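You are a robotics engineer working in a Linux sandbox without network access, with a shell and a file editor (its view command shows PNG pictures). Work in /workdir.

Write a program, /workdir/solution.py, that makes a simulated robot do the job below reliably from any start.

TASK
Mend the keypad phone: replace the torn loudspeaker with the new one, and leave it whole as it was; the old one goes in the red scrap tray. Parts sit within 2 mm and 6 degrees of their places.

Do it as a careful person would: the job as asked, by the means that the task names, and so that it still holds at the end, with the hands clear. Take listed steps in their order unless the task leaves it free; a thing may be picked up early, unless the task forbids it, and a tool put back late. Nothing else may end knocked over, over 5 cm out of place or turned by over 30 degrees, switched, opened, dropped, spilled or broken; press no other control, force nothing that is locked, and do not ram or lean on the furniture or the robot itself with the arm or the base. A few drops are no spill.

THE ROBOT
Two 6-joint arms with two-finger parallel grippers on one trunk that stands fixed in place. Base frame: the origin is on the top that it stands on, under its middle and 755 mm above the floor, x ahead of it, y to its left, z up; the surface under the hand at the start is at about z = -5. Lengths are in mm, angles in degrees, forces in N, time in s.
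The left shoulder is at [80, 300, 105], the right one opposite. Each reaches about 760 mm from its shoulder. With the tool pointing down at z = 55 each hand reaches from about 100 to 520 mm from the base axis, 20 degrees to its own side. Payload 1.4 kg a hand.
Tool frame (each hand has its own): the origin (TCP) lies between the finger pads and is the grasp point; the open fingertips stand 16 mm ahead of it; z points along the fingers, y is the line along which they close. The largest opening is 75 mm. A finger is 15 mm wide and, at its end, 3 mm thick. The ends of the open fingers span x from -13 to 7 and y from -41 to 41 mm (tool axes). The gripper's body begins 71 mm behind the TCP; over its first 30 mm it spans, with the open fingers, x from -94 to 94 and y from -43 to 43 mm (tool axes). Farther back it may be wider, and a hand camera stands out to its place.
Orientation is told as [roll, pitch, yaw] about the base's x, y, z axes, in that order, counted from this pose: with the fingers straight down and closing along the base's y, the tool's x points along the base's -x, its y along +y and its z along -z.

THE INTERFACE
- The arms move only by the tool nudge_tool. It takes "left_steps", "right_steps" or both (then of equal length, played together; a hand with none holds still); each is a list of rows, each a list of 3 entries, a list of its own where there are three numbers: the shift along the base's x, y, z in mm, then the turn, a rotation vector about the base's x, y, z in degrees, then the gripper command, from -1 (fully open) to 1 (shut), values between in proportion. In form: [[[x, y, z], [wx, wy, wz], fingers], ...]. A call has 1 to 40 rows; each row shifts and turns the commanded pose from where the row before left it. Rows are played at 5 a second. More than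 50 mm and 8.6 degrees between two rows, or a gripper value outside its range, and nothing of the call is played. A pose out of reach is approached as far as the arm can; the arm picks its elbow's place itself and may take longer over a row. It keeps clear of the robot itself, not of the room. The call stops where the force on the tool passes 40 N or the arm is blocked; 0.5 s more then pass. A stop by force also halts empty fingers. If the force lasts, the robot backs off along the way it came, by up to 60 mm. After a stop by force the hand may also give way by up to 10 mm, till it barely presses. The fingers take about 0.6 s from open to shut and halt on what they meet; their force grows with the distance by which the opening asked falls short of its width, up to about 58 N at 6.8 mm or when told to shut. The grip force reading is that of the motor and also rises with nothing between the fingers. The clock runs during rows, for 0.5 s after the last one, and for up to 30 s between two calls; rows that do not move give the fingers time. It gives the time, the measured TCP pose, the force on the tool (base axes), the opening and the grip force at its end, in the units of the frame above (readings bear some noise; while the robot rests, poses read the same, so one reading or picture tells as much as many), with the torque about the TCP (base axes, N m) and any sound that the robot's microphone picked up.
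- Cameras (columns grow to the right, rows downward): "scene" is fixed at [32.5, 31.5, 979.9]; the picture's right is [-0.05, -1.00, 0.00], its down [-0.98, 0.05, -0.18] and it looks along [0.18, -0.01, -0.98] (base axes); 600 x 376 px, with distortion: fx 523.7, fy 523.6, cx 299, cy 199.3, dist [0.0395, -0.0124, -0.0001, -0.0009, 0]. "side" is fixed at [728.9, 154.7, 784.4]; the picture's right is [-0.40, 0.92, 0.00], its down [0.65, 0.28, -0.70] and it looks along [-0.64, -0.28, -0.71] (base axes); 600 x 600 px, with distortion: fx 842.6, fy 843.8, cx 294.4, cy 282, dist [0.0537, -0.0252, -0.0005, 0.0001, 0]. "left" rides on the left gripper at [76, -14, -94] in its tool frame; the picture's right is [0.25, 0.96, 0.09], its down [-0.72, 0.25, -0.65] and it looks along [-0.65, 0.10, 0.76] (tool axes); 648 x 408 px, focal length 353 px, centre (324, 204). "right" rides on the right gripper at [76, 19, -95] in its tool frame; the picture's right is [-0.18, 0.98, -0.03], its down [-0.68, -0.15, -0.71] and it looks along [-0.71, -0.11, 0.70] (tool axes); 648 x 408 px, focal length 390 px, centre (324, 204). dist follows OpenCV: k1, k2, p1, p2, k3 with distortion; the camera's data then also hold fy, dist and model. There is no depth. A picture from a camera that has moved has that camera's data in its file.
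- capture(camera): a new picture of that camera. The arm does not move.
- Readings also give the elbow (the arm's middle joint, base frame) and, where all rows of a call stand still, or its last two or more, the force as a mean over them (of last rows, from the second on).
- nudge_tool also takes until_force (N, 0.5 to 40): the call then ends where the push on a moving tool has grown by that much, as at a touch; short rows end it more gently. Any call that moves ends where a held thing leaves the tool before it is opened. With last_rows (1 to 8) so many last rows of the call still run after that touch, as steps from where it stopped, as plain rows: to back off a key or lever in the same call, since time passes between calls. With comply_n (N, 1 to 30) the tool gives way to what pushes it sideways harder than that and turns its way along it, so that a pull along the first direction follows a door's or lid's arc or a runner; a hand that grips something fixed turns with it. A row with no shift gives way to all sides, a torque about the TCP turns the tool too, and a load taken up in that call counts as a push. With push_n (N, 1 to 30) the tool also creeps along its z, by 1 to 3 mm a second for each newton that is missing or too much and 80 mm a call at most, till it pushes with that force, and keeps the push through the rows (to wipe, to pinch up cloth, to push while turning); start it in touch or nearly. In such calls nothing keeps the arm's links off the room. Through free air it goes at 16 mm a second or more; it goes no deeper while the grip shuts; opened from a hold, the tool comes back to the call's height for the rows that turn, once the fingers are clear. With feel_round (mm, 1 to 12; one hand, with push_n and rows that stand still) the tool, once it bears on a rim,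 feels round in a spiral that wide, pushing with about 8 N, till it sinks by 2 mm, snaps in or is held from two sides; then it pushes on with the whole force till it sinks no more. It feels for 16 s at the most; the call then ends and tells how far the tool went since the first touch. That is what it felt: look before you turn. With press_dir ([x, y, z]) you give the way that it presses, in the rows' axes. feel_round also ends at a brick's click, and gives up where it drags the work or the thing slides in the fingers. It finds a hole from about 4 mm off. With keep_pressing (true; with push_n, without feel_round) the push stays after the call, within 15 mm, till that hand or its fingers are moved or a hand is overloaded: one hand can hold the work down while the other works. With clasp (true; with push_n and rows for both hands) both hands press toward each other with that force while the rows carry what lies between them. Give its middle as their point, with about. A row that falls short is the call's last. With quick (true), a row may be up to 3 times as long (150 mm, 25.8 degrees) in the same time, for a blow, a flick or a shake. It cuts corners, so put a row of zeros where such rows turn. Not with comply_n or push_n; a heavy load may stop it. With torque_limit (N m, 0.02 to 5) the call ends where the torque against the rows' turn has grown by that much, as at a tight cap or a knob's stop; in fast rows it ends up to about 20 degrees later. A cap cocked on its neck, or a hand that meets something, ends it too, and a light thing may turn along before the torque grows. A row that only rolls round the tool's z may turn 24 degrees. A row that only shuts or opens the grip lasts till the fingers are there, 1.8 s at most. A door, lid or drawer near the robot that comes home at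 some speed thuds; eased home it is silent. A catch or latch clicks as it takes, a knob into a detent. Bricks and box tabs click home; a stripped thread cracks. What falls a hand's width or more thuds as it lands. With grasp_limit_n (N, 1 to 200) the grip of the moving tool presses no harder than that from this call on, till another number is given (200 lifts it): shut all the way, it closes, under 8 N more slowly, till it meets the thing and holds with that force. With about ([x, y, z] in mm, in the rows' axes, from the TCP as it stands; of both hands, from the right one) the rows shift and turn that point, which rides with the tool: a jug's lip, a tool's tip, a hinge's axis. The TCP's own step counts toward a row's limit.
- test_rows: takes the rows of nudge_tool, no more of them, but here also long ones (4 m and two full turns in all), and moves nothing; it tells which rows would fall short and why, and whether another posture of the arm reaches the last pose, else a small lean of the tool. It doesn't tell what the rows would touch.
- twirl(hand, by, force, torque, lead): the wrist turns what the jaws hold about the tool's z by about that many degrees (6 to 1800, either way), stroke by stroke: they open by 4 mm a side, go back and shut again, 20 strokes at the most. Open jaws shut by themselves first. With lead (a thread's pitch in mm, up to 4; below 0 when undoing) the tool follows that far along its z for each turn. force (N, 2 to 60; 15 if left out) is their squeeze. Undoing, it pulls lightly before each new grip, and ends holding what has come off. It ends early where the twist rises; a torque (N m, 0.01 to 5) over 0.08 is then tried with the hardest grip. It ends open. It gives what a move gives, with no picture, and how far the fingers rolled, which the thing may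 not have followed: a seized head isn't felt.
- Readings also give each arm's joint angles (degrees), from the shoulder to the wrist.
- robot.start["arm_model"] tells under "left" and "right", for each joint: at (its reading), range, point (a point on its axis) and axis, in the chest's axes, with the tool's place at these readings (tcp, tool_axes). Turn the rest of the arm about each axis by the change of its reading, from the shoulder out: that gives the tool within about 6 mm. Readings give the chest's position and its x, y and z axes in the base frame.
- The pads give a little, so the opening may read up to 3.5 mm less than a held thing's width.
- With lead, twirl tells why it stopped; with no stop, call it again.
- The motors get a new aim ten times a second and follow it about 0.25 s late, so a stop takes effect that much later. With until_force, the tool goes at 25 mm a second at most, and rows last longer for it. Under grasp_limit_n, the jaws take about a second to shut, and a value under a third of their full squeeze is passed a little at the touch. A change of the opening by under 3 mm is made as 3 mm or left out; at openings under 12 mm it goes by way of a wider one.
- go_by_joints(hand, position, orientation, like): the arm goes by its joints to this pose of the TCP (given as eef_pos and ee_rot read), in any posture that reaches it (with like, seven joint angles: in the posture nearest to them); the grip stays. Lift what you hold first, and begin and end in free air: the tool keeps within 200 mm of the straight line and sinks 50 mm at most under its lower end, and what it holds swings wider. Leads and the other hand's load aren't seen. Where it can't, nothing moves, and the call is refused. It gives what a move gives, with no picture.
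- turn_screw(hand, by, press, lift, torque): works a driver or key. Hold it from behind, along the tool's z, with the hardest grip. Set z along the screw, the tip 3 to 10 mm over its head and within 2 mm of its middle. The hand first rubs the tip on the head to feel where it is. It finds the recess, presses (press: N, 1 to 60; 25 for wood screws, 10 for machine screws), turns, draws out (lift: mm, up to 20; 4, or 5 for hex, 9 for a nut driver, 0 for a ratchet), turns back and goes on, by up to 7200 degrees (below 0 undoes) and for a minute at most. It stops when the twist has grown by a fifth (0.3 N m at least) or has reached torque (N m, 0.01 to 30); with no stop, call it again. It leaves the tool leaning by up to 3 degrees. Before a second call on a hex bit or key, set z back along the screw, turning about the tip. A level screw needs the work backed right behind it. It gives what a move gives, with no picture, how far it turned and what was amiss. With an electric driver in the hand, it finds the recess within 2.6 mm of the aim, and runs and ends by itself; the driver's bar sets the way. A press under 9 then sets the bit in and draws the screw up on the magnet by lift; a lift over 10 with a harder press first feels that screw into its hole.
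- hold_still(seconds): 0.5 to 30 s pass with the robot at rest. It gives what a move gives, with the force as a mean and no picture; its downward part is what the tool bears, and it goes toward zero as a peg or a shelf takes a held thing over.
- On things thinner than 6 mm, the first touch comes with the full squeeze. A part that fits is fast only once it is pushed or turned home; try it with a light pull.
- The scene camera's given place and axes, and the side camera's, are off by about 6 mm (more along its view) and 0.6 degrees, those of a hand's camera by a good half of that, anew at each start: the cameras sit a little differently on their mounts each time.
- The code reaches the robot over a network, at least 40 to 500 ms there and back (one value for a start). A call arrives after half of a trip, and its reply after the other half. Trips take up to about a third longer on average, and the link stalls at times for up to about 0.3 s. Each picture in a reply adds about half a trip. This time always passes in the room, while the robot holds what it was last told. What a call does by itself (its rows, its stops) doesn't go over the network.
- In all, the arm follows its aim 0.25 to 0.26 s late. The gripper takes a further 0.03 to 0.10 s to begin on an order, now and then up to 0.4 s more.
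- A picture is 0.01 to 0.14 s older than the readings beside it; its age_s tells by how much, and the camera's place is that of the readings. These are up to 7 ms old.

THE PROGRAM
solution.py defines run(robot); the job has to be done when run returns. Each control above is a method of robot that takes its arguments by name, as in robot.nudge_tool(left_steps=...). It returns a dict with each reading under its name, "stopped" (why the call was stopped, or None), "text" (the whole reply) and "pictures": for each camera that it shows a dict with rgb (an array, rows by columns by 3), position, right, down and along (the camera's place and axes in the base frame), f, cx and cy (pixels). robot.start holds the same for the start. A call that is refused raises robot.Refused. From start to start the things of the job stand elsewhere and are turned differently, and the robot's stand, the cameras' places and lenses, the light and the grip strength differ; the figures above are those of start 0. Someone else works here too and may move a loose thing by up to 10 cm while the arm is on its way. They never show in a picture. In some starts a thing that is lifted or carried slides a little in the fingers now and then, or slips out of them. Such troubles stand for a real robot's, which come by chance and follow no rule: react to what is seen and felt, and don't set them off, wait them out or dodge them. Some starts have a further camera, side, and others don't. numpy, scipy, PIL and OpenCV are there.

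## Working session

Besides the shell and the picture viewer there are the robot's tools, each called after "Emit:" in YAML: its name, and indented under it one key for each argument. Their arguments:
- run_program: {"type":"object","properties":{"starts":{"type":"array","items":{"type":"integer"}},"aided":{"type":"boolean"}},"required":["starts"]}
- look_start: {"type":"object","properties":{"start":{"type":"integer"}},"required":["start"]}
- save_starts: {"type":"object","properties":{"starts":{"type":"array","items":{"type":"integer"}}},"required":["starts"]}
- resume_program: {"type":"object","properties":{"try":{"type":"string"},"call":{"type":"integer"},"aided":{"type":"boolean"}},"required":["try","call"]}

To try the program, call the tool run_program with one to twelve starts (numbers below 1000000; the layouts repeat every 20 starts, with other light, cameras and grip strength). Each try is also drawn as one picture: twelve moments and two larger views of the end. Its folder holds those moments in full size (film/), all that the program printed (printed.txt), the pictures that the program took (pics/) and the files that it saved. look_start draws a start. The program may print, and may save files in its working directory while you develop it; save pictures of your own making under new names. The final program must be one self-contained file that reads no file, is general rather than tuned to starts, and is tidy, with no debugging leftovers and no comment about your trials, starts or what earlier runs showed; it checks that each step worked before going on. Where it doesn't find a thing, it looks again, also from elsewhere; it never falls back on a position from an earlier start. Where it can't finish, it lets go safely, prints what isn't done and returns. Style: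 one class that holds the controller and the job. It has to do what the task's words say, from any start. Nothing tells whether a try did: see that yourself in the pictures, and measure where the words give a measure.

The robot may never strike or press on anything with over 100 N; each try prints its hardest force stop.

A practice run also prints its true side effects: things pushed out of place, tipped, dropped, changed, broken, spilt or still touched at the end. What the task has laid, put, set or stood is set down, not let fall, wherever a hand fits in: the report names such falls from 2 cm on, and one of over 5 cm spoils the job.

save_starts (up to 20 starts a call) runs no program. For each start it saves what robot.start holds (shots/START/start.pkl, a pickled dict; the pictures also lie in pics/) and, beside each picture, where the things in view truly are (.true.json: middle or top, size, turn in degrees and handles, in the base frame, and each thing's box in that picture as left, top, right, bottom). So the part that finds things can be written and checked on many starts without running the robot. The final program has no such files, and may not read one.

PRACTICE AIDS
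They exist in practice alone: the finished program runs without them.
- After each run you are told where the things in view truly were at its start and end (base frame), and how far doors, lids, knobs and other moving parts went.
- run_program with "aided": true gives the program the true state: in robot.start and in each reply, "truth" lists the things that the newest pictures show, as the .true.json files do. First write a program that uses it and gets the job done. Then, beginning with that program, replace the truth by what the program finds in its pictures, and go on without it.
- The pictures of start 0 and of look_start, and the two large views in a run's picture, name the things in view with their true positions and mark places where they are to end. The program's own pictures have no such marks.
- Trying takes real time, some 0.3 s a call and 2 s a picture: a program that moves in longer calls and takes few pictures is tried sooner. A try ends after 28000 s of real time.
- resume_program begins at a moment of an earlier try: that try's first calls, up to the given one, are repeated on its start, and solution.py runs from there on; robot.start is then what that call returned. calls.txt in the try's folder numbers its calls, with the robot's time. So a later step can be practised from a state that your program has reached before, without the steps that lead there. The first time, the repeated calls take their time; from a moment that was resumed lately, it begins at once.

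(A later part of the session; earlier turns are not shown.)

Emit:
run_program:
  starts: [12,16,18,19,20,22,24,28,37,41,43,45]
  aided: true

```text
start 12: the program ran to its end; ended at 357 s after 382 calls; force stops 0; side effects: none; picture: runs/019_start12/film.png
truly, at the start (base frame, mm): new loudspeaker middle [258.0, -128.0, 10.0], turned -80.0 degrees; phone body middle [279.0, 7.0, 20.0], turned -80.0 degrees; back cover middle [279.0, 7.0, 28.0], turned -80.0 degrees; red scrap tray top [355.0, -111.0, 4.0], turned -80.0 degrees; sponge middle [311.0, -255.0, 10.0]; empty yellow-topped sleeve middle [271.0, 299.0, -5.0]; parcel scale tare button middle [526.0, -247.0, 13.0], slid to -0.0 (shut 0.0, open 2.0); print key middle [542.0, 194.0, 76.0], slid to -0.0 (shut 0.0, open 2.0); label printer middle [558.0, 224.0, 35.0], turned -84.0 degrees; bare phone case middle [247.0, 414.0, -1.0], turned -85.0 degrees; label printer lid middle [606.0, 229.0, 80.0], turned to -0.0 degrees (shut 0.0, open 105.0); scrap tray middle [355.0, -111.0, 11.0], turned -80.0 degrees; label roll middle [606.0, 229.0, 40.0], turned -84.0 degrees; parcel scale middle [605.0, -183.0, 3.0], turned -84.0 degrees; sealer time dial middle [332.0, 552.0, 28.0], turned to -45.0 degrees (shut -45.0, open 45.0); sealer arm middle [489.0, 569.0, 146.0], turned to -20.0 degrees (shut -20.0, open 0.0)
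truly, at the end (base frame, mm): new loudspeaker middle [300.0, 10.0, 26.0], turned -80.0 degrees; phone body middle [279.0, 7.0, 20.0], turned -80.0 degrees; back cover middle [279.0, 7.0, 28.0], turned -80.0 degrees; torn loudspeaker middle [358.0, -111.0, 7.0], turned -80.0 degrees; red scrap tray top [355.0, -110.0, 4.0], turned -80.0 degrees; sponge middle [311.0, -255.0, 10.0]; empty yellow-topped sleeve middle [271.0, 299.0, -5.0]; parcel scale tare button middle [526.0, -247.0, 13.0], slid to -0.0 (shut 0.0, open 2.0); print key middle [542.0, 194.0, 76.0], slid to -0.0 (shut 0.0, open 2.0); label printer middle [558.0, 224.0, 35.0], turned -84.0 degrees; bare phone case middle [247.0, 414.0, -1.0], turned -85.0 degrees; label printer lid middle [606.0, 229.0, 80.0], turned to -0.0 degrees (shut 0.0, open 105.0); scrap tray middle [355.0, -110.0, 11.0], turned -80.0 degrees; label roll middle [606.0, 229.0, 40.0], turned -84.0 degrees; parcel scale middle [605.0, -183.0, 3.0], turned -84.0 degrees; sealer time dial middle [332.0, 552.0, 28.0], turned to -45.0 degrees (shut -45.0, open 45.0)
truly, parts that move: parcel scale tare button slides from 0 (shut) to 2 (open) mm: -0 at the start, -0 to -0 on the way, -0 at the end; print key slides from 0 (shut) to 2 (open) mm: -0 at the start, -0 to -0 on the way, -0 at the end; label printer lid turns from 0 (shut) to 105 (open) degrees: -0 at the start, -0 to -0 on the way, -0 at the end; sealer time dial turns from -45 (shut) to 45 (open) degrees: -45 at the start, -45 to -45 on the way, -45 at the end; sealer arm turns from -20 (shut) to 0 (open) degrees: -20 at the start, -20 to -20 on the way, -20 at the end; curing lamp start key slides from 0 (shut) to 2 (open) mm: -0 at the start, -0 to -0 on the way, -0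 at the end; curing lamp drawer slides from 0 (shut) to 175 (open) mm: 0 at the start, 0 to 0 on the way, 0 at the end
The phone is mended. 
calls 382 looks 88 sim 356.7 real 419 clicks 2

start 16: the program ran to its end; ended at 340 s after 331 calls; force stops 0; side effects: none; picture: runs/019_start16/film.png
truly, at the start (base frame, mm): new loudspeaker middle [186.0, -160.0, 15.0], turned -95.0 degrees; phone body middle [246.0, -26.0, 26.0], turned -95.0 degrees; back cover middle [246.0, -26.0, 34.0], turned -95.0 degrees; red scrap tray top [292.0, -170.0, 7.0], turned -95.0 degrees; parcel scale tare button middle [498.0, -308.0, 16.0], slid to -0.0 (shut 0.0, open 2.0); empty yellow-topped sleeve middle [294.0, 267.0, -1.0]; bare phone case middle [265.0, 388.0, 3.0], turned -90.0 degrees; sponge middle [232.0, -285.0, 13.0]; scrap tray middle [292.0, -170.0, 14.0], turned -95.0 degrees; sealer time dial middle [400.0, 504.0, 31.0], turned to -45.0 degrees (shut -45.0, open 45.0); parcel scale middle [594.0, -274.0, 6.0], turned -103.0 degrees; print key middle [541.0, 114.0, 80.0], slid to -0.0 (shut 0.0, open 2.0); label printer middle [562.0, 141.0, 38.0], turned -94.0 degrees; curing lamp start key middle [494.0, -67.0, 60.0], slid to -0.0 (shut 0.0, open 2.0); sealer arm middle [557.0, 492.0, 149.0], turned to -20.0 degrees (shut -20.0, open 0.0); bare phone case middle [270.0, 492.0, 3.0], turned -92.0 degrees
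truly, at the end (base frame, mm): new loudspeaker middle [269.0, -28.0, 32.0], turned -95.0 degrees; phone body middle [246.0, -26.0, 26.0], turned -95.0 degrees; back cover middle [246.0, -26.0, 34.0], turned -95.0 degrees; torn loudspeaker middle [293.0, -172.0, 11.0], turned -95.0 degrees; red scrap tray top [292.0, -170.0, 7.0], turned -95.0 degrees; parcel scale tare button middle [498.0, -308.0, 16.0], slid to -0.0 (shut 0.0, open 2.0); empty yellow-topped sleeve middle [294.0, 267.0, -1.0]; bare phone case middle [265.0, 388.0, 3.0], turned -90.0 degrees; scrap tray middle [292.0, -170.0, 14.0], turned -95.0 degrees; sponge middle [232.0, -285.0, 13.0]; sealer time dial middle [400.0, 504.0, 31.0], turned to -45.0 degrees (shut -45.0, open 45.0); parcel scale middle [594.0, -274.0, 6.0], turned -103.0 degrees; print key middle [541.0, 114.0, 80.0], slid to -0.0 (shut 0.0, open 2.0); label printer middle [562.0, 141.0, 38.0], turned -94.0 degrees; curing lamp start key middle [494.0, -67.0, 60.0], slid to -0.0 (shut 0.0, open 2.0); bare phone case middle [270.0, 492.0, 3.0], turned -92.0 degrees
truly, parts that move: parcel scale tare button slides from 0 (shut) to 2 (open) mm: -0 at the start, -0 to -0 on the way, -0 at the end; sealer time dial turns from -45 (shut) to 45 (open) degrees: -45 at the start, -45 to -45 on the way, -45 at the end; print key slides from 0 (shut) to 2 (open) mm: -0 at the start, -0 to -0 on the way, -0 at the end; curing lamp start key slides from 0 (shut) to 2 (open) mm: -0 at the start, -0 to -0 on the way, -0 at the end; sealer arm turns from -20 (shut) to 0 (open) degrees: -20 at the start, -20 to -20 on the way, -20 at the end; label printer lid turns from 0 (shut) to 105 (open) degrees: -0 at the start, -0 to -0 on the way, -0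 at the end; curing lamp drawer slides from 0 (shut) to 175 (open) mm: 0 at the start, 0 to 0 on the way, 0 at the end
The phone is mended. 
calls 331 looks 75 sim 339.5 real 380 clicks 2

start 18: the program ran to its end; ended at 432 s after 366 calls; force stops 0; side effects: none; picture: runs/019_start18/film.png
truly, at the start (base frame, mm): new loudspeaker middle [175.0, -126.0, 11.0], turned -93.0 degrees; phone body middle [230.0, 13.0, 21.0], turned -93.0 degrees; back cover middle [230.0, 13.0, 30.0], turned -93.0 degrees; red scrap tray top [283.0, -132.0, 3.0], turned -93.0 degrees; parcel scale tare button middle [453.0, -313.0, 11.0], slid to -0.0 (shut 0.0, open 2.0); empty yellow-topped sleeve middle [274.0, 298.0, -6.0]; parcel scale middle [542.0, -263.0, 1.0], turned -93.0 degrees; print key middle [526.0, 155.0, 75.0], slid to -0.0 (shut 0.0, open 2.0); sponge middle [233.0, -256.0, 8.0]; bare phone case middle [271.0, 414.0, -2.0], turned -87.0 degrees; label printer middle [546.0, 182.0, 33.0], turned -92.0 degrees; scrap tray middle [283.0, -132.0, 10.0], turned -93.0 degrees; label printer lid middle [595.0, 180.0, 78.0], turned to -0.0 degrees (shut 0.0, open 105.0); sealer time dial middle [371.0, 539.0, 26.0], turned to -45.0 degrees (shut -45.0, open 45.0); bare phone case middle [262.0, 510.0, -2.0], turned -88.0 degrees; heat sealer middle [536.0, 445.0, 50.0], turned -92.0 degrees
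truly, at the end (base frame, mm): new loudspeaker middle [253.0, 11.0, 28.0], turned -93.0 degrees; phone body middle [230.0, 13.0, 21.0], turned -93.0 degrees; back cover middle [230.0, 13.0, 30.0], turned -93.0 degrees; torn loudspeaker middle [285.0, -133.0, 7.0], turned -93.0 degrees; red scrap tray top [283.0, -132.0, 3.0], turned -93.0 degrees; parcel scale tare button middle [453.0, -313.0, 11.0], slid to -0.0 (shut 0.0, open 2.0); empty yellow-topped sleeve middle [274.0, 298.0, -6.0]; parcel scale middle [542.0, -263.0, 1.0], turned -93.0 degrees; print key middle [526.0, 155.0, 75.0], slid to -0.0 (shut 0.0, open 2.0); sponge middle [233.0, -256.0, 8.0]; bare phone case middle [271.0, 414.0, -2.0], turned -87.0 degrees; label printer middle [546.0, 182.0, 33.0], turned -92.0 degrees; label printer lid middle [595.0, 180.0, 78.0], turned to -0.0 degrees (shut 0.0, open 105.0); scrap tray middle [283.0, -132.0, 10.0], turned -93.0 degrees; sealer time dial middle [371.0, 539.0, 26.0], turned to -45.0 degrees (shut -45.0, open 45.0); bare phone case middle [262.0, 510.0, -2.0], turned -88.0 degrees
truly, parts that move: parcel scale tare button slides from 0 (shut) to 2 (open) mm: -0 at the start, -0 to -0 on the way, -0 at the end; print key slides from 0 (shut) to 2 (open) mm: -0 at the start, -0 to -0 on the way, -0 at the end; label printer lid turns from 0 (shut) to 105 (open) degrees: -0 at the start, -0 to -0 on the way, -0 at the end; sealer time dial turns from -45 (shut) to 45 (open) degrees: -45 at the start, -45 to -45 on the way, -45 at the end; curing lamp start key slides from 0 (shut) to 2 (open) mm: -0 at the start, -0 to -0 on the way, -0 at the end; curing lamp drawer slides from 0 (shut) to 175 (open) mm: 0 at the start, 0 to 0 on the way,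 0 at the end
The phone is mended. 
calls 366 looks 86 sim 432.0 real 466 clicks 2

start 19: the program ran to its end; ended at 389 s after 335 calls; force stops 0; side effects: none; picture: runs/019_start19/film.png
truly, at the start (base frame, mm): new loudspeaker middle [223.0, -154.0, 13.0], turned -92.0 degrees; phone body middle [271.0, -24.0, 23.0], turned -92.0 degrees; back cover middle [271.0, -24.0, 30.0], turned -92.0 degrees; red scrap tray top [324.0, -156.0, 6.0], turned -92.0 degrees; sponge middle [293.0, -294.0, 12.0]; empty yellow-topped sleeve middle [287.0, 261.0, -3.0]; parcel scale tare button middle [531.0, -314.0, 15.0], slid to -0.0 (shut 0.0, open 2.0); scrap tray middle [324.0, -156.0, 13.0], turned -92.0 degrees; print key middle [550.0, 140.0, 78.0], slid to -0.0 (shut 0.0, open 2.0); bare phone case middle [218.0, 371.0, 1.0], turned -88.0 degrees; sealer time dial middle [363.0, 510.0, 30.0], turned to -45.0 degrees (shut -45.0, open 45.0); label printer middle [568.0, 169.0, 37.0], turned -87.0 degrees; parcel scale middle [622.0, -268.0, 5.0], turned -96.0 degrees; label printer lid middle [617.0, 171.0, 82.0], turned to -0.0 degrees (shut 0.0, open 105.0); sealer arm middle [520.0, 517.0, 148.0], turned to -20.0 degrees (shut -20.0, open 0.0); bare phone case middle [252.0, 480.0, 1.0], turned -89.0 degrees
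truly, at the end (base frame, mm): new loudspeaker middle [293.0, -24.0, 29.0], turned -92.0 degrees; phone body middle [272.0, -24.0, 23.0], turned -92.0 degrees; back cover middle [272.0, -24.0, 30.0], turned -92.0 degrees; torn loudspeaker middle [326.0, -157.0, 9.0], turned -92.0 degrees; red scrap tray top [324.0, -156.0, 6.0], turned -92.0 degrees; sponge middle [293.0, -294.0, 12.0]; empty yellow-topped sleeve middle [287.0, 261.0, -3.0]; parcel scale tare button middle [531.0, -314.0, 15.0], slid to -0.0 (shut 0.0, open 2.0); scrap tray middle [324.0, -156.0, 13.0], turned -92.0 degrees; print key middle [550.0, 140.0, 78.0], slid to -0.0 (shut 0.0, open 2.0); bare phone case middle [218.0, 371.0, 1.0], turned -88.0 degrees; label printer middle [568.0, 169.0, 37.0], turned -87.0 degrees; sealer time dial middle [363.0, 510.0, 30.0], turned to -45.0 degrees (shut -45.0, open 45.0); label printer lid middle [617.0, 171.0, 82.0], turned to -0.0 degrees (shut 0.0, open 105.0); parcel scale middle [622.0, -268.0, 5.0], turned -96.0 degrees; label roll middle [617.0, 171.0, 42.0], turned -87.0 degrees
truly, parts that move: parcel scale tare button slides from 0 (shut) to 2 (open) mm: -0 at the start, -0 to -0 on the way, -0 at the end; print key slides from 0 (shut) to 2 (open) mm: -0 at the start, -0 to -0 on the way, -0 at the end; sealer time dial turns from -45 (shut) to 45 (open) degrees: -45 at the start, -45 to -45 on the way, -45 at the end; label printer lid turns from 0 (shut) to 105 (open) degrees: -0 at the start, -0 to -0 on the way, -0 at the end; sealer arm turns from -20 (shut) to 0 (open) degrees: -20 at the start, -20 to -20 on the way, -20 at the end; curing lamp start key slides from 0 (shut) to 2 (open) mm: -0 at the start, -0 to -0 on the way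, -0 at the end; curing lamp drawer slides from 0 (shut) to 175 (open) mm: 0 at the start, 0 to 0 on the way, 0 at the end
The phone is mended. 
calls 335 looks 79 sim 388.9 real 450 clicks 2

start 20: the program ran to its end; ended at 38 s after 30 calls; force stops 0; side effects: none; picture: runs/019_start20/film.png
truly, at the start (base frame, mm): new loudspeaker middle [205.0, -163.0, 11.0], turned -94.0 degrees; phone body middle [257.0, -40.0, 21.0], turned -94.0 degrees; back cover middle [257.0, -40.0, 28.0], turned -94.0 degrees; red scrap tray top [301.0, -170.0, 5.0], turned -94.0 degrees; parcel scale tare button middle [475.0, -275.0, 14.0], slid to -0.0 (shut 0.0, open 2.0); bare phone case middle [332.0, 355.0, 1.0], turned -90.0 degrees; empty yellow-topped sleeve middle [316.0, 244.0, -4.0]; sponge middle [256.0, -308.0, 11.0]; scrap tray middle [301.0, -170.0, 12.0], turned -94.0 degrees; parcel scale middle [575.0, -295.0, 4.0], turned -134.0 degrees; bare phone case middle [308.0, 465.0, 1.0], turned -96.0 degrees; curing lamp start key middle [518.0, -89.0, 58.0], slid to -0.0 (shut 0.0, open 2.0); sealer arm middle [579.0, 470.0, 147.0], turned to -20.0 degrees (shut -20.0, open 0.0); heat sealer middle [583.0, 382.0, 52.0], turned -94.0 degrees; print key middle [563.0, 93.0, 78.0], slid to -0.0 (shut 0.0, open 2.0); label printer middle [584.0, 119.0, 36.0], turned -94.0 degrees
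truly, at the end (base frame, mm): new loudspeaker middle [205.0, -163.0, 11.0], turned -94.0 degrees; phone body middle [257.0, -40.0, 21.0], turned -94.0 degrees; back cover middle [257.0, -40.0, 28.0], turned -94.0 degrees; red scrap tray top [301.0, -170.0, 5.0], turned -94.0 degrees; parcel scale tare button middle [475.0, -275.0, 14.0], slid to -0.0 (shut 0.0, open 2.0); bare phone case middle [332.0, 355.0, 1.0], turned -90.0 degrees; empty yellow-topped sleeve middle [316.0, 244.0, -4.0]; sponge middle [256.0, -308.0, 11.0]; scrap tray middle [301.0, -170.0, 12.0], turned -94.0 degrees; parcel scale middle [575.0, -295.0, 4.0], turned -134.0 degrees; bare phone case middle [308.0, 465.0, 1.0], turned -96.0 degrees; curing lamp start key middle [518.0, -89.0, 58.0], slid to -0.0 (shut 0.0, open 2.0); sealer arm middle [579.0, 470.0, 147.0], turned to -20.0 degrees (shut -20.0, open 0.0); heat sealer middle [583.0, 382.0, 52.0], turned -94.0 degrees; print key middle [563.0, 93.0, 78.0], slid to -0.0 (shut 0.0, open 2.0); label printer middle [584.0, 119.0, 36.0], turned -94.0 degrees
truly, parts that move: parcel scale tare button slides from 0 (shut) to 2 (open) mm: -0 at the start, -0 to -0 on the way, -0 at the end; curing lamp start key slides from 0 (shut) to 2 (open) mm: -0 at the start, -0 to -0 on the way, -0 at the end; sealer arm turns from -20 (shut) to 0 (open) degrees: -20 at the start, -20 to -20 on the way, -20 at the end; print key slides from 0 (shut) to 2 (open) mm: -0 at the start, -0 to -0 on the way, -0 at the end; label printer lid turns from 0 (shut) to 105 (open) degrees: -0 at the start, -0 to -0 on the way, -0 at the end; curing lamp drawer slides from 0 (shut) to 175 (open) mm: 0 at the start, 0 to 0 on the way, 0 at the end
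Giving up: the left fingers are not to be seen.
Not done: take off the back cover; take off the shield; scrap the torn loudspeaker; put in the new loudspeaker 
calls 30 looks 7 sim 38.0 real 35 clicks 0

start 22: the program ran to its end; ended at 307 s after 321 calls; force stops 0; side effects: none; picture: runs/019_start22/film.png
truly, at the start (base frame, mm): new loudspeaker middle [211.0, -200.0, 11.0], turned -86.0 degrees; phone body middle [250.0, -50.0, 22.0], turned -86.0 degrees; back cover middle [250.0, -50.0, 31.0], turned -86.0 degrees; red scrap tray top [322.0, -191.0, 3.0], turned -86.0 degrees; sponge middle [294.0, -315.0, 8.0]; scrap tray middle [322.0, -191.0, 10.0], turned -86.0 degrees; empty yellow-topped sleeve middle [272.0, 240.0, -6.0]; parcel scale tare button middle [547.0, -274.0, 11.0], slid to -0.0 (shut 0.0, open 2.0); bare phone case middle [237.0, 348.0, -2.0], turned -86.0 degrees; sealer time dial middle [341.0, 491.0, 26.0], turned to -45.0 degrees (shut -45.0, open 45.0); print key middle [539.0, 127.0, 75.0], slid to -0.0 (shut 0.0, open 2.0); sealer arm middle [498.0, 503.0, 144.0], turned to -20.0 degrees (shut -20.0, open 0.0); label printer middle [556.0, 156.0, 33.0], turned -86.0 degrees; heat sealer middle [515.0, 416.0, 50.0], turned -86.0 degrees; label printer lid middle [604.0, 160.0, 78.0], turned to -0.0 degrees (shut 0.0, open 105.0); bare phone case middle [231.0, 458.0, -2.0], turned -88.0 degrees
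truly, at the end (base frame, mm): new loudspeaker middle [274.0, -49.0, 29.0], turned -86.0 degrees; phone battery middle [220.0, -52.0, 29.0], turned -86.0 degrees; phone body middle [250.0, -50.0, 22.0], turned -86.0 degrees; speaker shield middle [282.0, -48.0, 30.0], turned -86.0 degrees; back cover middle [250.0, -50.0, 31.0], turned -86.0 degrees; torn loudspeaker middle [321.0, -193.0, 6.0], turned -85.0 degrees; red scrap tray top [322.0, -191.0, 3.0], turned -86.0 degrees; sponge middle [294.0, -315.0, 8.0]; scrap tray middle [322.0, -191.0, 10.0], turned -86.0 degrees; empty yellow-topped sleeve middle [272.0, 240.0, -6.0]; parcel scale tare button middle [547.0, -274.0, 11.0], slid to -0.0 (shut 0.0, open 2.0); bare phone case middle [237.0, 348.0, -2.0], turned -86.0 degrees; sealer time dial middle [341.0, 491.0, 26.0], turned to -45.0 degrees (shut -45.0, open 45.0); print key middle [539.0, 127.0, 75.0], slid to -0.0 (shut 0.0, open 2.0); sealer arm middle [498.0, 503.0, 144.0], turned to -20.0 degrees (shut -20.0, open 0.0); label printer middle [556.0, 156.0, 33.0], turned -86.0 degrees
truly, parts that move: parcel scale tare button slides from 0 (shut) to 2 (open) mm: -0 at the start, -0 to -0 on the way, -0 at the end; sealer time dial turns from -45 (shut) to 45 (open) degrees: -45 at the start, -45 to -45 on the way, -45 at the end; print key slides from 0 (shut) to 2 (open) mm: -0 at the start, -0 to -0 on the way, -0 at the end; sealer arm turns from -20 (shut) to 0 (open) degrees: -20 at the start, -20 to -20 on the way, -20 at the end; label printer lid turns from 0 (shut) to 105 (open) degrees: -0 at the start, -0 to -0 on the way, -0 at the end; curing lamp start key slides from 0 (shut) to 2 (open) mm: -0 at the start, -0 to -0 on the way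, -0 at the end; curing lamp drawer slides from 0 (shut) to 175 (open) mm: 0 at the start, 0 to 0 on the way, 0 at the end
The phone is mended. 
calls 321 looks 78 sim 306.6 real 377 clicks 2

start 24: the program ran to its end; ended at 337 s after 314 calls; force stops 0; side effects: none; picture: runs/019_start24/film.png
truly, at the start (base frame, mm): new loudspeaker middle [225.0, -93.0, 15.0], turned -82.0 degrees; phone body middle [251.0, 50.0, 25.0], turned -82.0 degrees; back cover middle [251.0, 50.0, 34.0], turned -82.0 degrees; red scrap tray top [328.0, -78.0, 8.0], turned -82.0 degrees; print key middle [518.0, 233.0, 80.0], slid to -0.0 (shut 0.0, open 2.0); sponge middle [293.0, -219.0, 13.0]; parcel scale tare button middle [531.0, -264.0, 16.0], slid to -0.0 (shut 0.0, open 2.0); label printer middle [533.0, 263.0, 38.0], turned -83.0 degrees; label printer lid middle [582.0, 269.0, 83.0], turned to -0.0 degrees (shut 0.0, open 105.0); empty yellow-topped sleeve middle [246.0, 334.0, -1.0]; label roll middle [582.0, 269.0, 44.0], turned -83.0 degrees; parcel scale middle [598.0, -187.0, 6.0], turned -74.0 degrees; scrap tray middle [328.0, -78.0, 15.0], turned -82.0 degrees; bare phone case middle [201.0, 445.0, 3.0], turned -74.0 degrees; curing lamp drawer middle [533.0, 82.0, 11.0], slid to 0.0 (shut 0.0, open 175.0); curing lamp start key middle [508.0, 47.0, 60.0], slid to -0.0 (shut 0.0, open 2.0)
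truly, at the end (base frame, mm): new loudspeaker middle [274.0, 52.0, 32.0], turned -81.0 degrees; phone body middle [251.0, 50.0, 25.0], turned -82.0 degrees; back cover middle [251.0, 50.0, 34.0], turned -82.0 degrees; torn loudspeaker middle [331.0, -79.0, 11.0], turned -81.0 degrees; red scrap tray top [328.0, -78.0, 8.0], turned -82.0 degrees; print key middle [518.0, 233.0, 80.0], slid to -0.0 (shut 0.0, open 2.0); sponge middle [293.0, -219.0, 13.0]; parcel scale tare button middle [531.0, -264.0, 16.0], slid to -0.0 (shut 0.0, open 2.0); label printer middle [533.0, 263.0, 38.0], turned -83.0 degrees; empty yellow-topped sleeve middle [246.0, 334.0, -1.0]; label printer lid middle [582.0, 269.0, 83.0], turned to -0.0 degrees (shut 0.0, open 105.0); label roll middle [582.0, 269.0, 44.0], turned -83.0 degrees; parcel scale middle [598.0, -187.0, 6.0], turned -74.0 degrees; scrap tray middle [328.0, -78.0, 15.0], turned -82.0 degrees; bare phone case middle [201.0, 445.0, 3.0], turned -74.0 degrees; curing lamp drawer middle [533.0, 82.0, 11.0], slid to 0.0 (shut 0.0, open 175.0)
truly, parts that move: print key slides from 0 (shut) to 2 (open) mm: -0 at the start, -0 to -0 on the way, -0 at the end; parcel scale tare button slides from 0 (shut) to 2 (open) mm: -0 at the start, -0 to -0 on the way, -0 at the end; label printer lid turns from 0 (shut) to 105 (open) degrees: -0 at the start, -0 to -0 on the way, -0 at the end; curing lamp drawer slides from 0 (shut) to 175 (open) mm: 0 at the start, 0 to 0 on the way, 0 at the end; curing lamp start key slides from 0 (shut) to 2 (open) mm: -0 at the start, -0 to -0 on the way, -0 at the end
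The phone is mended. 
calls 314 looks 74 sim 336.8 real 383 clicks 2

start 28: the program ran to its end; ended at 370 s after 377 calls; force stops 0; side effects: none; picture: runs/019_start28/film.png
truly, at the start (base frame, mm): new loudspeaker middle [223.0, -220.0, 10.0], turned -88.0 degrees; phone body middle [262.0, -91.0, 20.0], turned -88.0 degrees; back cover middle [262.0, -91.0, 27.0], turned -88.0 degrees; red scrap tray top [320.0, -217.0, 4.0], turned -88.0 degrees; parcel scale tare button middle [506.0, -305.0, 13.0], slid to -0.0 (shut 0.0, open 2.0); scrap tray middle [320.0, -217.0, 11.0], turned -88.0 degrees; bare phone case middle [287.0, 335.0, -1.0], turned -88.0 degrees; sponge middle [280.0, -337.0, 10.0]; empty yellow-topped sleeve middle [288.0, 218.0, -5.0]; sealer time dial middle [370.0, 465.0, 28.0], turned to -45.0 degrees (shut -45.0, open 45.0); bare phone case middle [259.0, 438.0, -1.0], turned -91.0 degrees; heat sealer middle [540.0, 381.0, 51.0], turned -89.0 degrees; parcel scale middle [597.0, -260.0, 3.0], turned -97.0 degrees; curing lamp start key middle [520.0, -94.0, 56.0], slid to -0.0 (shut 0.0, open 2.0); print key middle [548.0, 91.0, 76.0], slid to -0.0 (shut 0.0, open 2.0); repair board middle [302.0, -90.0, 6.0], turned -88.0 degrees
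truly, at the end (base frame, mm): new loudspeaker middle [283.0, -91.0, 26.0], turned -88.0 degrees; phone body middle [262.0, -91.0, 20.0], turned -88.0 degrees; back cover middle [262.0, -91.0, 27.0], turned -88.0 degrees; torn loudspeaker middle [324.0, -218.0, 7.0], turned -88.0 degrees; red scrap tray top [320.0, -217.0, 4.0], turned -88.0 degrees; parcel scale tare button middle [506.0, -305.0, 13.0], slid to -0.0 (shut 0.0, open 2.0); scrap tray middle [320.0, -217.0, 11.0], turned -88.0 degrees; bare phone case middle [287.0, 335.0, -1.0], turned -88.0 degrees; sponge middle [280.0, -337.0, 10.0]; empty yellow-topped sleeve middle [288.0, 218.0, -5.0]; bare phone case middle [259.0, 438.0, -1.0], turned -91.0 degrees; heat sealer middle [540.0, 381.0, 51.0], turned -89.0 degrees; parcel scale middle [597.0, -260.0, 3.0], turned -97.0 degrees; curing lamp start key middle [520.0, -94.0, 56.0], slid to -0.0 (shut 0.0, open 2.0); print key middle [548.0, 91.0, 76.0], slid to -0.0 (shut 0.0, open 2.0); repair board middle [302.0, -90.0, 6.0], turned -88.0 degrees
truly, parts that move: parcel scale tare button slides from 0 (shut) to 2 (open) mm: -0 at the start, -0 to -0 on the way, -0 at the end; sealer time dial turns from -45 (shut) to 45 (open) degrees: -45 at the start, -45 to -45 on the way, -45 at the end; curing lamp start key slides from 0 (shut) to 2 (open) mm: -0 at the start, -0 to -0 on the way, -0 at the end; print key slides from 0 (shut) to 2 (open) mm: -0 at the start, -0 to -0 on the way, -0 at the end; curing lamp drawer slides from 0 (shut) to 175 (open) mm: 0 at the start, 0 to 0 on the way, 0 at the end; label printer lid turns from 0 (shut) to 105 (open) degrees: -0 at the start, -0 to -0 on the way, -0 at the end
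The phone is mended. 
calls 377 looks 95 sim 370.3 real 437 clicks 2

start 37: the program ran to its end; ended at 372 s after 334 calls; force stops 0; side effects: none; picture: runs/019_start37/film.png
truly, at the start (base frame, mm): new loudspeaker middle [190.0, -110.0, 17.0], turned -84.0 degrees; phone body middle [224.0, 34.0, 28.0], turned -84.0 degrees; back cover middle [224.0, 34.0, 36.0], turned -84.0 degrees; red scrap tray top [297.0, -100.0, 9.0], turned -84.0 degrees; print key middle [507.0, 218.0, 81.0], slid to -0.0 (shut 0.0, open 2.0); parcel scale tare button middle [481.0, -198.0, 18.0], slid to -0.0 (shut 0.0, open 2.0); label printer middle [523.0, 248.0, 40.0], turned -84.0 degrees; sponge middle [273.0, -229.0, 15.0]; label printer lid middle [572.0, 253.0, 85.0], turned to -0.0 degrees (shut 0.0, open 105.0); label roll middle [572.0, 253.0, 45.0], turned -84.0 degrees; empty yellow-topped sleeve middle [238.0, 325.0, 0.0]; scrap tray middle [297.0, -100.0, 15.0], turned -84.0 degrees; parcel scale middle [559.0, -133.0, 8.0], turned -83.0 degrees; curing lamp drawer middle [520.0, 67.0, 12.0], slid to 0.0 (shut 0.0, open 175.0); label printer cord middle [660.0, 297.0, 14.0]; curing lamp start key middle [493.0, 32.0, 61.0], slid to -0.0 (shut 0.0, open 2.0)
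truly, at the end (base frame, mm): new loudspeaker middle [247.0, 36.0, 34.0], turned -85.0 degrees; phone body middle [224.0, 34.0, 28.0], turned -84.0 degrees; back cover middle [224.0, 34.0, 36.0], turned -84.0 degrees; torn loudspeaker middle [297.0, -104.0, 12.0], turned -85.0 degrees; red scrap tray top [297.0, -100.0, 9.0], turned -84.0 degrees; print key middle [507.0, 218.0, 81.0], slid to -0.0 (shut 0.0, open 2.0); parcel scale tare button middle [481.0, -198.0, 18.0], slid to -0.0 (shut 0.0, open 2.0); label printer middle [523.0, 248.0, 40.0], turned -84.0 degrees; sponge middle [273.0, -229.0, 15.0]; label printer lid middle [572.0, 253.0, 85.0], turned to -0.0 degrees (shut 0.0, open 105.0); label roll middle [572.0, 253.0, 45.0], turned -84.0 degrees; empty yellow-topped sleeve middle [238.0, 325.0, 0.0]; scrap tray middle [297.0, -100.0, 15.0], turned -84.0 degrees; parcel scale middle [559.0, -133.0, 8.0], turned -83.0 degrees; curing lamp drawer middle [520.0, 67.0, 12.0], slid to 0.0 (shut 0.0, open 175.0); label printer cord middle [660.0, 297.0, 14.0]
truly, parts that move: print key slides from 0 (shut) to 2 (open) mm: -0 at the start, -0 to -0 on the way, -0 at the end; parcel scale tare button slides from 0 (shut) to 2 (open) mm: -0 at the start, -0 to -0 on the way, -0 at the end; label printer lid turns from 0 (shut) to 105 (open) degrees: -0 at the start, -0 to -0 on the way, -0 at the end; curing lamp drawer slides from 0 (shut) to 175 (open) mm: 0 at the start, 0 to 0 on the way, 0 at the end; curing lamp start key slides from 0 (shut) to 2 (open) mm: -0 at the start, -0 to -0 on the way, -0 at the end
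The phone is mended. 
calls 334 looks 75 sim 371.6 real 413 clicks 2

start 41: the program ran to its end; ended at 330 s after 330 calls; force stops 0; side effects: none; picture: runs/019_start41/film.png
truly, at the start (base frame, mm): new loudspeaker middle [231.0, -162.0, 13.0], turned -87.0 degrees; phone body middle [267.0, -34.0, 22.0], turned -87.0 degrees; back cover middle [267.0, -34.0, 30.0], turned -87.0 degrees; red scrap tray top [327.0, -157.0, 6.0], turned -87.0 degrees; sponge middle [299.0, -281.0, 13.0]; empty yellow-topped sleeve middle [293.0, 274.0, -2.0]; scrap tray middle [327.0, -157.0, 13.0], turned -87.0 degrees; parcel scale tare button middle [544.0, -226.0, 15.0], slid to -0.0 (shut 0.0, open 2.0); bare phone case middle [276.0, 395.0, 2.0], turned -86.0 degrees; print key middle [556.0, 153.0, 79.0], slid to -0.0 (shut 0.0, open 2.0); label printer middle [574.0, 182.0, 37.0], turned -87.0 degrees; sealer time dial middle [369.0, 523.0, 30.0], turned to -45.0 degrees (shut -45.0, open 45.0); label printer lid middle [623.0, 184.0, 83.0], turned to -0.0 degrees (shut 0.0, open 105.0); bare phone case middle [251.0, 490.0, 2.0], turned -88.0 degrees; sealer arm middle [526.0, 530.0, 148.0], turned to -20.0 degrees (shut -20.0, open 0.0); heat sealer middle [541.0, 443.0, 54.0], turned -87.0 degrees
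truly, at the end (base frame, mm): new loudspeaker middle [287.0, -34.0, 28.0], turned -87.0 degrees; phone battery middle [242.0, -36.0, 28.0], turned -87.0 degrees; phone body middle [267.0, -35.0, 22.0], turned -87.0 degrees; speaker shield middle [296.0, -33.0, 29.0], turned -87.0 degrees; back cover middle [267.0, -35.0, 30.0], turned -87.0 degrees; torn loudspeaker middle [328.0, -157.0, 9.0], turned -80.0 degrees; red scrap tray top [327.0, -157.0, 6.0], turned -87.0 degrees; sponge middle [299.0, -281.0, 13.0]; empty yellow-topped sleeve middle [293.0, 274.0, -2.0]; bare phone case middle [276.0, 395.0, 2.0], turned -86.0 degrees; scrap tray middle [327.0, -157.0, 13.0], turned -87.0 degrees; parcel scale tare button middle [544.0, -226.0, 15.0], slid to -0.0 (shut 0.0, open 2.0); print key middle [556.0, 153.0, 79.0], slid to -0.0 (shut 0.0, open 2.0); label printer middle [574.0, 182.0, 37.0], turned -87.0 degrees; sealer time dial middle [369.0, 523.0, 30.0], turned to -45.0 degrees (shut -45.0, open 45.0); label printer lid middle [623.0, 184.0, 83.0], turned to -0.0 degrees (shut 0.0, open 105.0)
truly, parts that move: parcel scale tare button slides from 0 (shut) to 2 (open) mm: -0 at the start, -0 to -0 on the way, -0 at the end; print key slides from 0 (shut) to 2 (open) mm: -0 at the start, -0 to -0 on the way, -0 at the end; sealer time dial turns from -45 (shut) to 45 (open) degrees: -45 at the start, -45 to -45 on the way, -45 at the end; label printer lid turns from 0 (shut) to 105 (open) degrees: -0 at the start, -0 to -0 on the way, -0 at the end; sealer arm turns from -20 (shut) to 0 (open) degrees: -20 at the start, -20 to -20 on the way, -20 at the end; curing lamp start key slides from 0 (shut) to 2 (open) mm: -0 at the start, -0 to -0 on the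 way, -0 at the end; curing lamp drawer slides from 0 (shut) to 175 (open) mm: 0 at the start, 0 to 0 on the way, 0 at the end
The phone is mended. 
calls 330 looks 74 sim 329.5 real 370 clicks 2

start 43: the program ran to its end; ended at 358 s after 361 calls; force stops 0; side effects: none; picture: runs/019_start43/film.png
truly, at the start (base frame, mm): new loudspeaker middle [219.0, -122.0, 8.0], turned -83.0 degrees; phone body middle [246.0, 11.0, 17.0], turned -83.0 degrees; back cover middle [246.0, 11.0, 25.0], turned -83.0 degrees; red scrap tray top [316.0, -110.0, 1.0], turned -83.0 degrees; print key middle [522.0, 225.0, 74.0], slid to -0.0 (shut 0.0, open 2.0); sponge middle [298.0, -228.0, 7.0]; label printer middle [538.0, 255.0, 32.0], turned -83.0 degrees; empty yellow-topped sleeve middle [251.0, 326.0, -7.0]; label printer lid middle [586.0, 261.0, 77.0], turned to -0.0 degrees (shut 0.0, open 105.0); label roll middle [586.0, 261.0, 38.0], turned -83.0 degrees; parcel scale tare button middle [548.0, -192.0, 10.0], slid to -0.0 (shut 0.0, open 2.0); scrap tray middle [316.0, -110.0, 8.0], turned -83.0 degrees; curing lamp drawer middle [538.0, 73.0, 4.0], slid to 0.0 (shut 0.0, open 175.0); curing lamp start key middle [513.0, 38.0, 54.0], slid to -0.0 (shut 0.0, open 2.0); curing lamp middle [573.0, 78.0, 22.0], turned -83.0 degrees; label printer cord middle [673.0, 307.0, 7.0]
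truly, at the end (base frame, mm): new loudspeaker middle [267.0, 13.0, 23.0], turned -84.0 degrees; phone body middle [246.0, 11.0, 17.0], turned -83.0 degrees; back cover middle [246.0, 11.0, 25.0], turned -83.0 degrees; torn loudspeaker middle [316.0, -112.0, 4.0], turned -83.0 degrees; red scrap tray top [316.0, -110.0, 1.0], turned -83.0 degrees; print key middle [522.0, 225.0, 74.0], slid to -0.0 (shut 0.0, open 2.0); sponge middle [298.0, -228.0, 7.0]; label printer middle [538.0, 255.0, 32.0], turned -83.0 degrees; empty yellow-topped sleeve middle [251.0, 326.0, -7.0]; label printer lid middle [586.0, 261.0, 77.0], turned to -0.0 degrees (shut 0.0, open 105.0); label roll middle [586.0, 261.0, 38.0], turned -83.0 degrees; parcel scale tare button middle [548.0, -192.0, 10.0], slid to -0.0 (shut 0.0, open 2.0); scrap tray middle [316.0, -110.0, 8.0], turned -83.0 degrees; curing lamp drawer middle [538.0, 73.0, 4.0], slid to 0.0 (shut 0.0, open 175.0); curing lamp start key middle [513.0, 38.0, 54.0], slid to -0.0 (shut 0.0, open 2.0); curing lamp middle [573.0, 78.0, 22.0], turned -83.0 degrees
truly, parts that move: print key slides from 0 (shut) to 2 (open) mm: -0 at the start, -0 to -0 on the way, -0 at the end; label printer lid turns from 0 (shut) to 105 (open) degrees: -0 at the start, -0 to -0 on the way, -0 at the end; parcel scale tare button slides from 0 (shut) to 2 (open) mm: -0 at the start, -0 to -0 on the way, -0 at the end; curing lamp drawer slides from 0 (shut) to 175 (open) mm: 0 at the start, 0 to 0 on the way, 0 at the end; curing lamp start key slides from 0 (shut) to 2 (open) mm: -0 at the start, -0 to -0 on the way, -0 at the end
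The phone is mended. 
calls 361 looks 87 sim 357.7 real 434 clicks 2

start 45: the program ran to its end; ended at 373 s after 342 calls; force stops 0; side effects: none; picture: runs/019_start45/film.png
truly, at the start (base frame, mm): new loudspeaker middle [197.0, -198.0, 9.0], turned -96.0 degrees; phone body middle [257.0, -70.0, 20.0], turned -96.0 degrees; back cover middle [257.0, -70.0, 27.0], turned -96.0 degrees; red scrap tray top [299.0, -209.0, 2.0], turned -96.0 degrees; bare phone case middle [318.0, 339.0, -2.0], turned -92.0 degrees; empty yellow-topped sleeve middle [328.0, 212.0, -6.0]; parcel scale tare button middle [495.0, -369.0, 11.0], slid to -0.0 (shut 0.0, open 2.0); scrap tray middle [299.0, -209.0, 9.0], turned -96.0 degrees; sealer time dial middle [442.0, 446.0, 26.0], turned to -45.0 degrees (shut -45.0, open 45.0); sponge middle [249.0, -337.0, 8.0]; bare phone case middle [296.0, 441.0, -2.0], turned -96.0 degrees; curing lamp start key middle [518.0, -127.0, 55.0], slid to -0.0 (shut 0.0, open 2.0); parcel scale middle [589.0, -328.0, 1.0], turned -99.0 degrees; sealer arm middle [598.0, 429.0, 144.0], turned to -20.0 degrees (shut -20.0, open 0.0); heat sealer middle [599.0, 341.0, 50.0], turned -96.0 degrees; bare phone case middle [338.0, 528.0, -2.0], turned -93.0 degrees
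truly, at the end (base frame, mm): new loudspeaker middle [278.0, -72.0, 26.0], turned -96.0 degrees; phone body middle [257.0, -70.0, 20.0], turned -96.0 degrees; speaker shield middle [287.0, -73.0, 27.0], turned -96.0 degrees; back cover middle [257.0, -70.0, 27.0], turned -96.0 degrees; torn loudspeaker middle [301.0, -209.0, 6.0], turned -93.0 degrees; red scrap tray top [299.0, -209.0, 2.0], turned -96.0 degrees; bare phone case middle [318.0, 339.0, -2.0], turned -92.0 degrees; empty yellow-topped sleeve middle [328.0, 212.0, -6.0]; parcel scale tare button middle [495.0, -369.0, 11.0], slid to -0.0 (shut 0.0, open 2.0); scrap tray middle [299.0, -209.0, 9.0], turned -96.0 degrees; sealer time dial middle [442.0, 446.0, 26.0], turned to -45.0 degrees (shut -45.0, open 45.0); sponge middle [249.0, -337.0, 8.0]; bare phone case middle [296.0, 441.0, -2.0], turned -96.0 degrees; curing lamp start key middle [518.0, -127.0, 55.0], slid to -0.0 (shut 0.0, open 2.0); parcel scale middle [589.0, -328.0, 1.0], turned -99.0 degrees; sealer arm middle [598.0, 429.0, 144.0], turned to -20.0 degrees (shut -20.0, open 0.0)
truly, parts that move: parcel scale tare button slides from 0 (shut) to 2 (open) mm: -0 at the start, -0 to -0 on the way, -0 at the end; sealer time dial turns from -45 (shut) to 45 (open) degrees: -45 at the start, -45 to -45 on the way, -45 at the end; curing lamp start key slides from 0 (shut) to 2 (open) mm: -0 at the start, -0 to -0 on the way, -0 at the end; sealer arm turns from -20 (shut) to 0 (open) degrees: -20 at the start, -20 to -20 on the way, -20 at the end; print key slides from 0 (shut) to 2 (open) mm: -0 at the start, -0 to -0 on the way, -0 at the end; curing lamp drawer slides from 0 (shut) to 175 (open) mm: 0 at the start, 0 to 0 on the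 way, 0 at the end; label printer lid turns from 0 (shut) to 105 (open) degrees: -0 at the start, -0 to -0 on the way, -0 at the end
The phone is mended. 
calls 342 looks 88 sim 373.2 real 421 clicks 2
```

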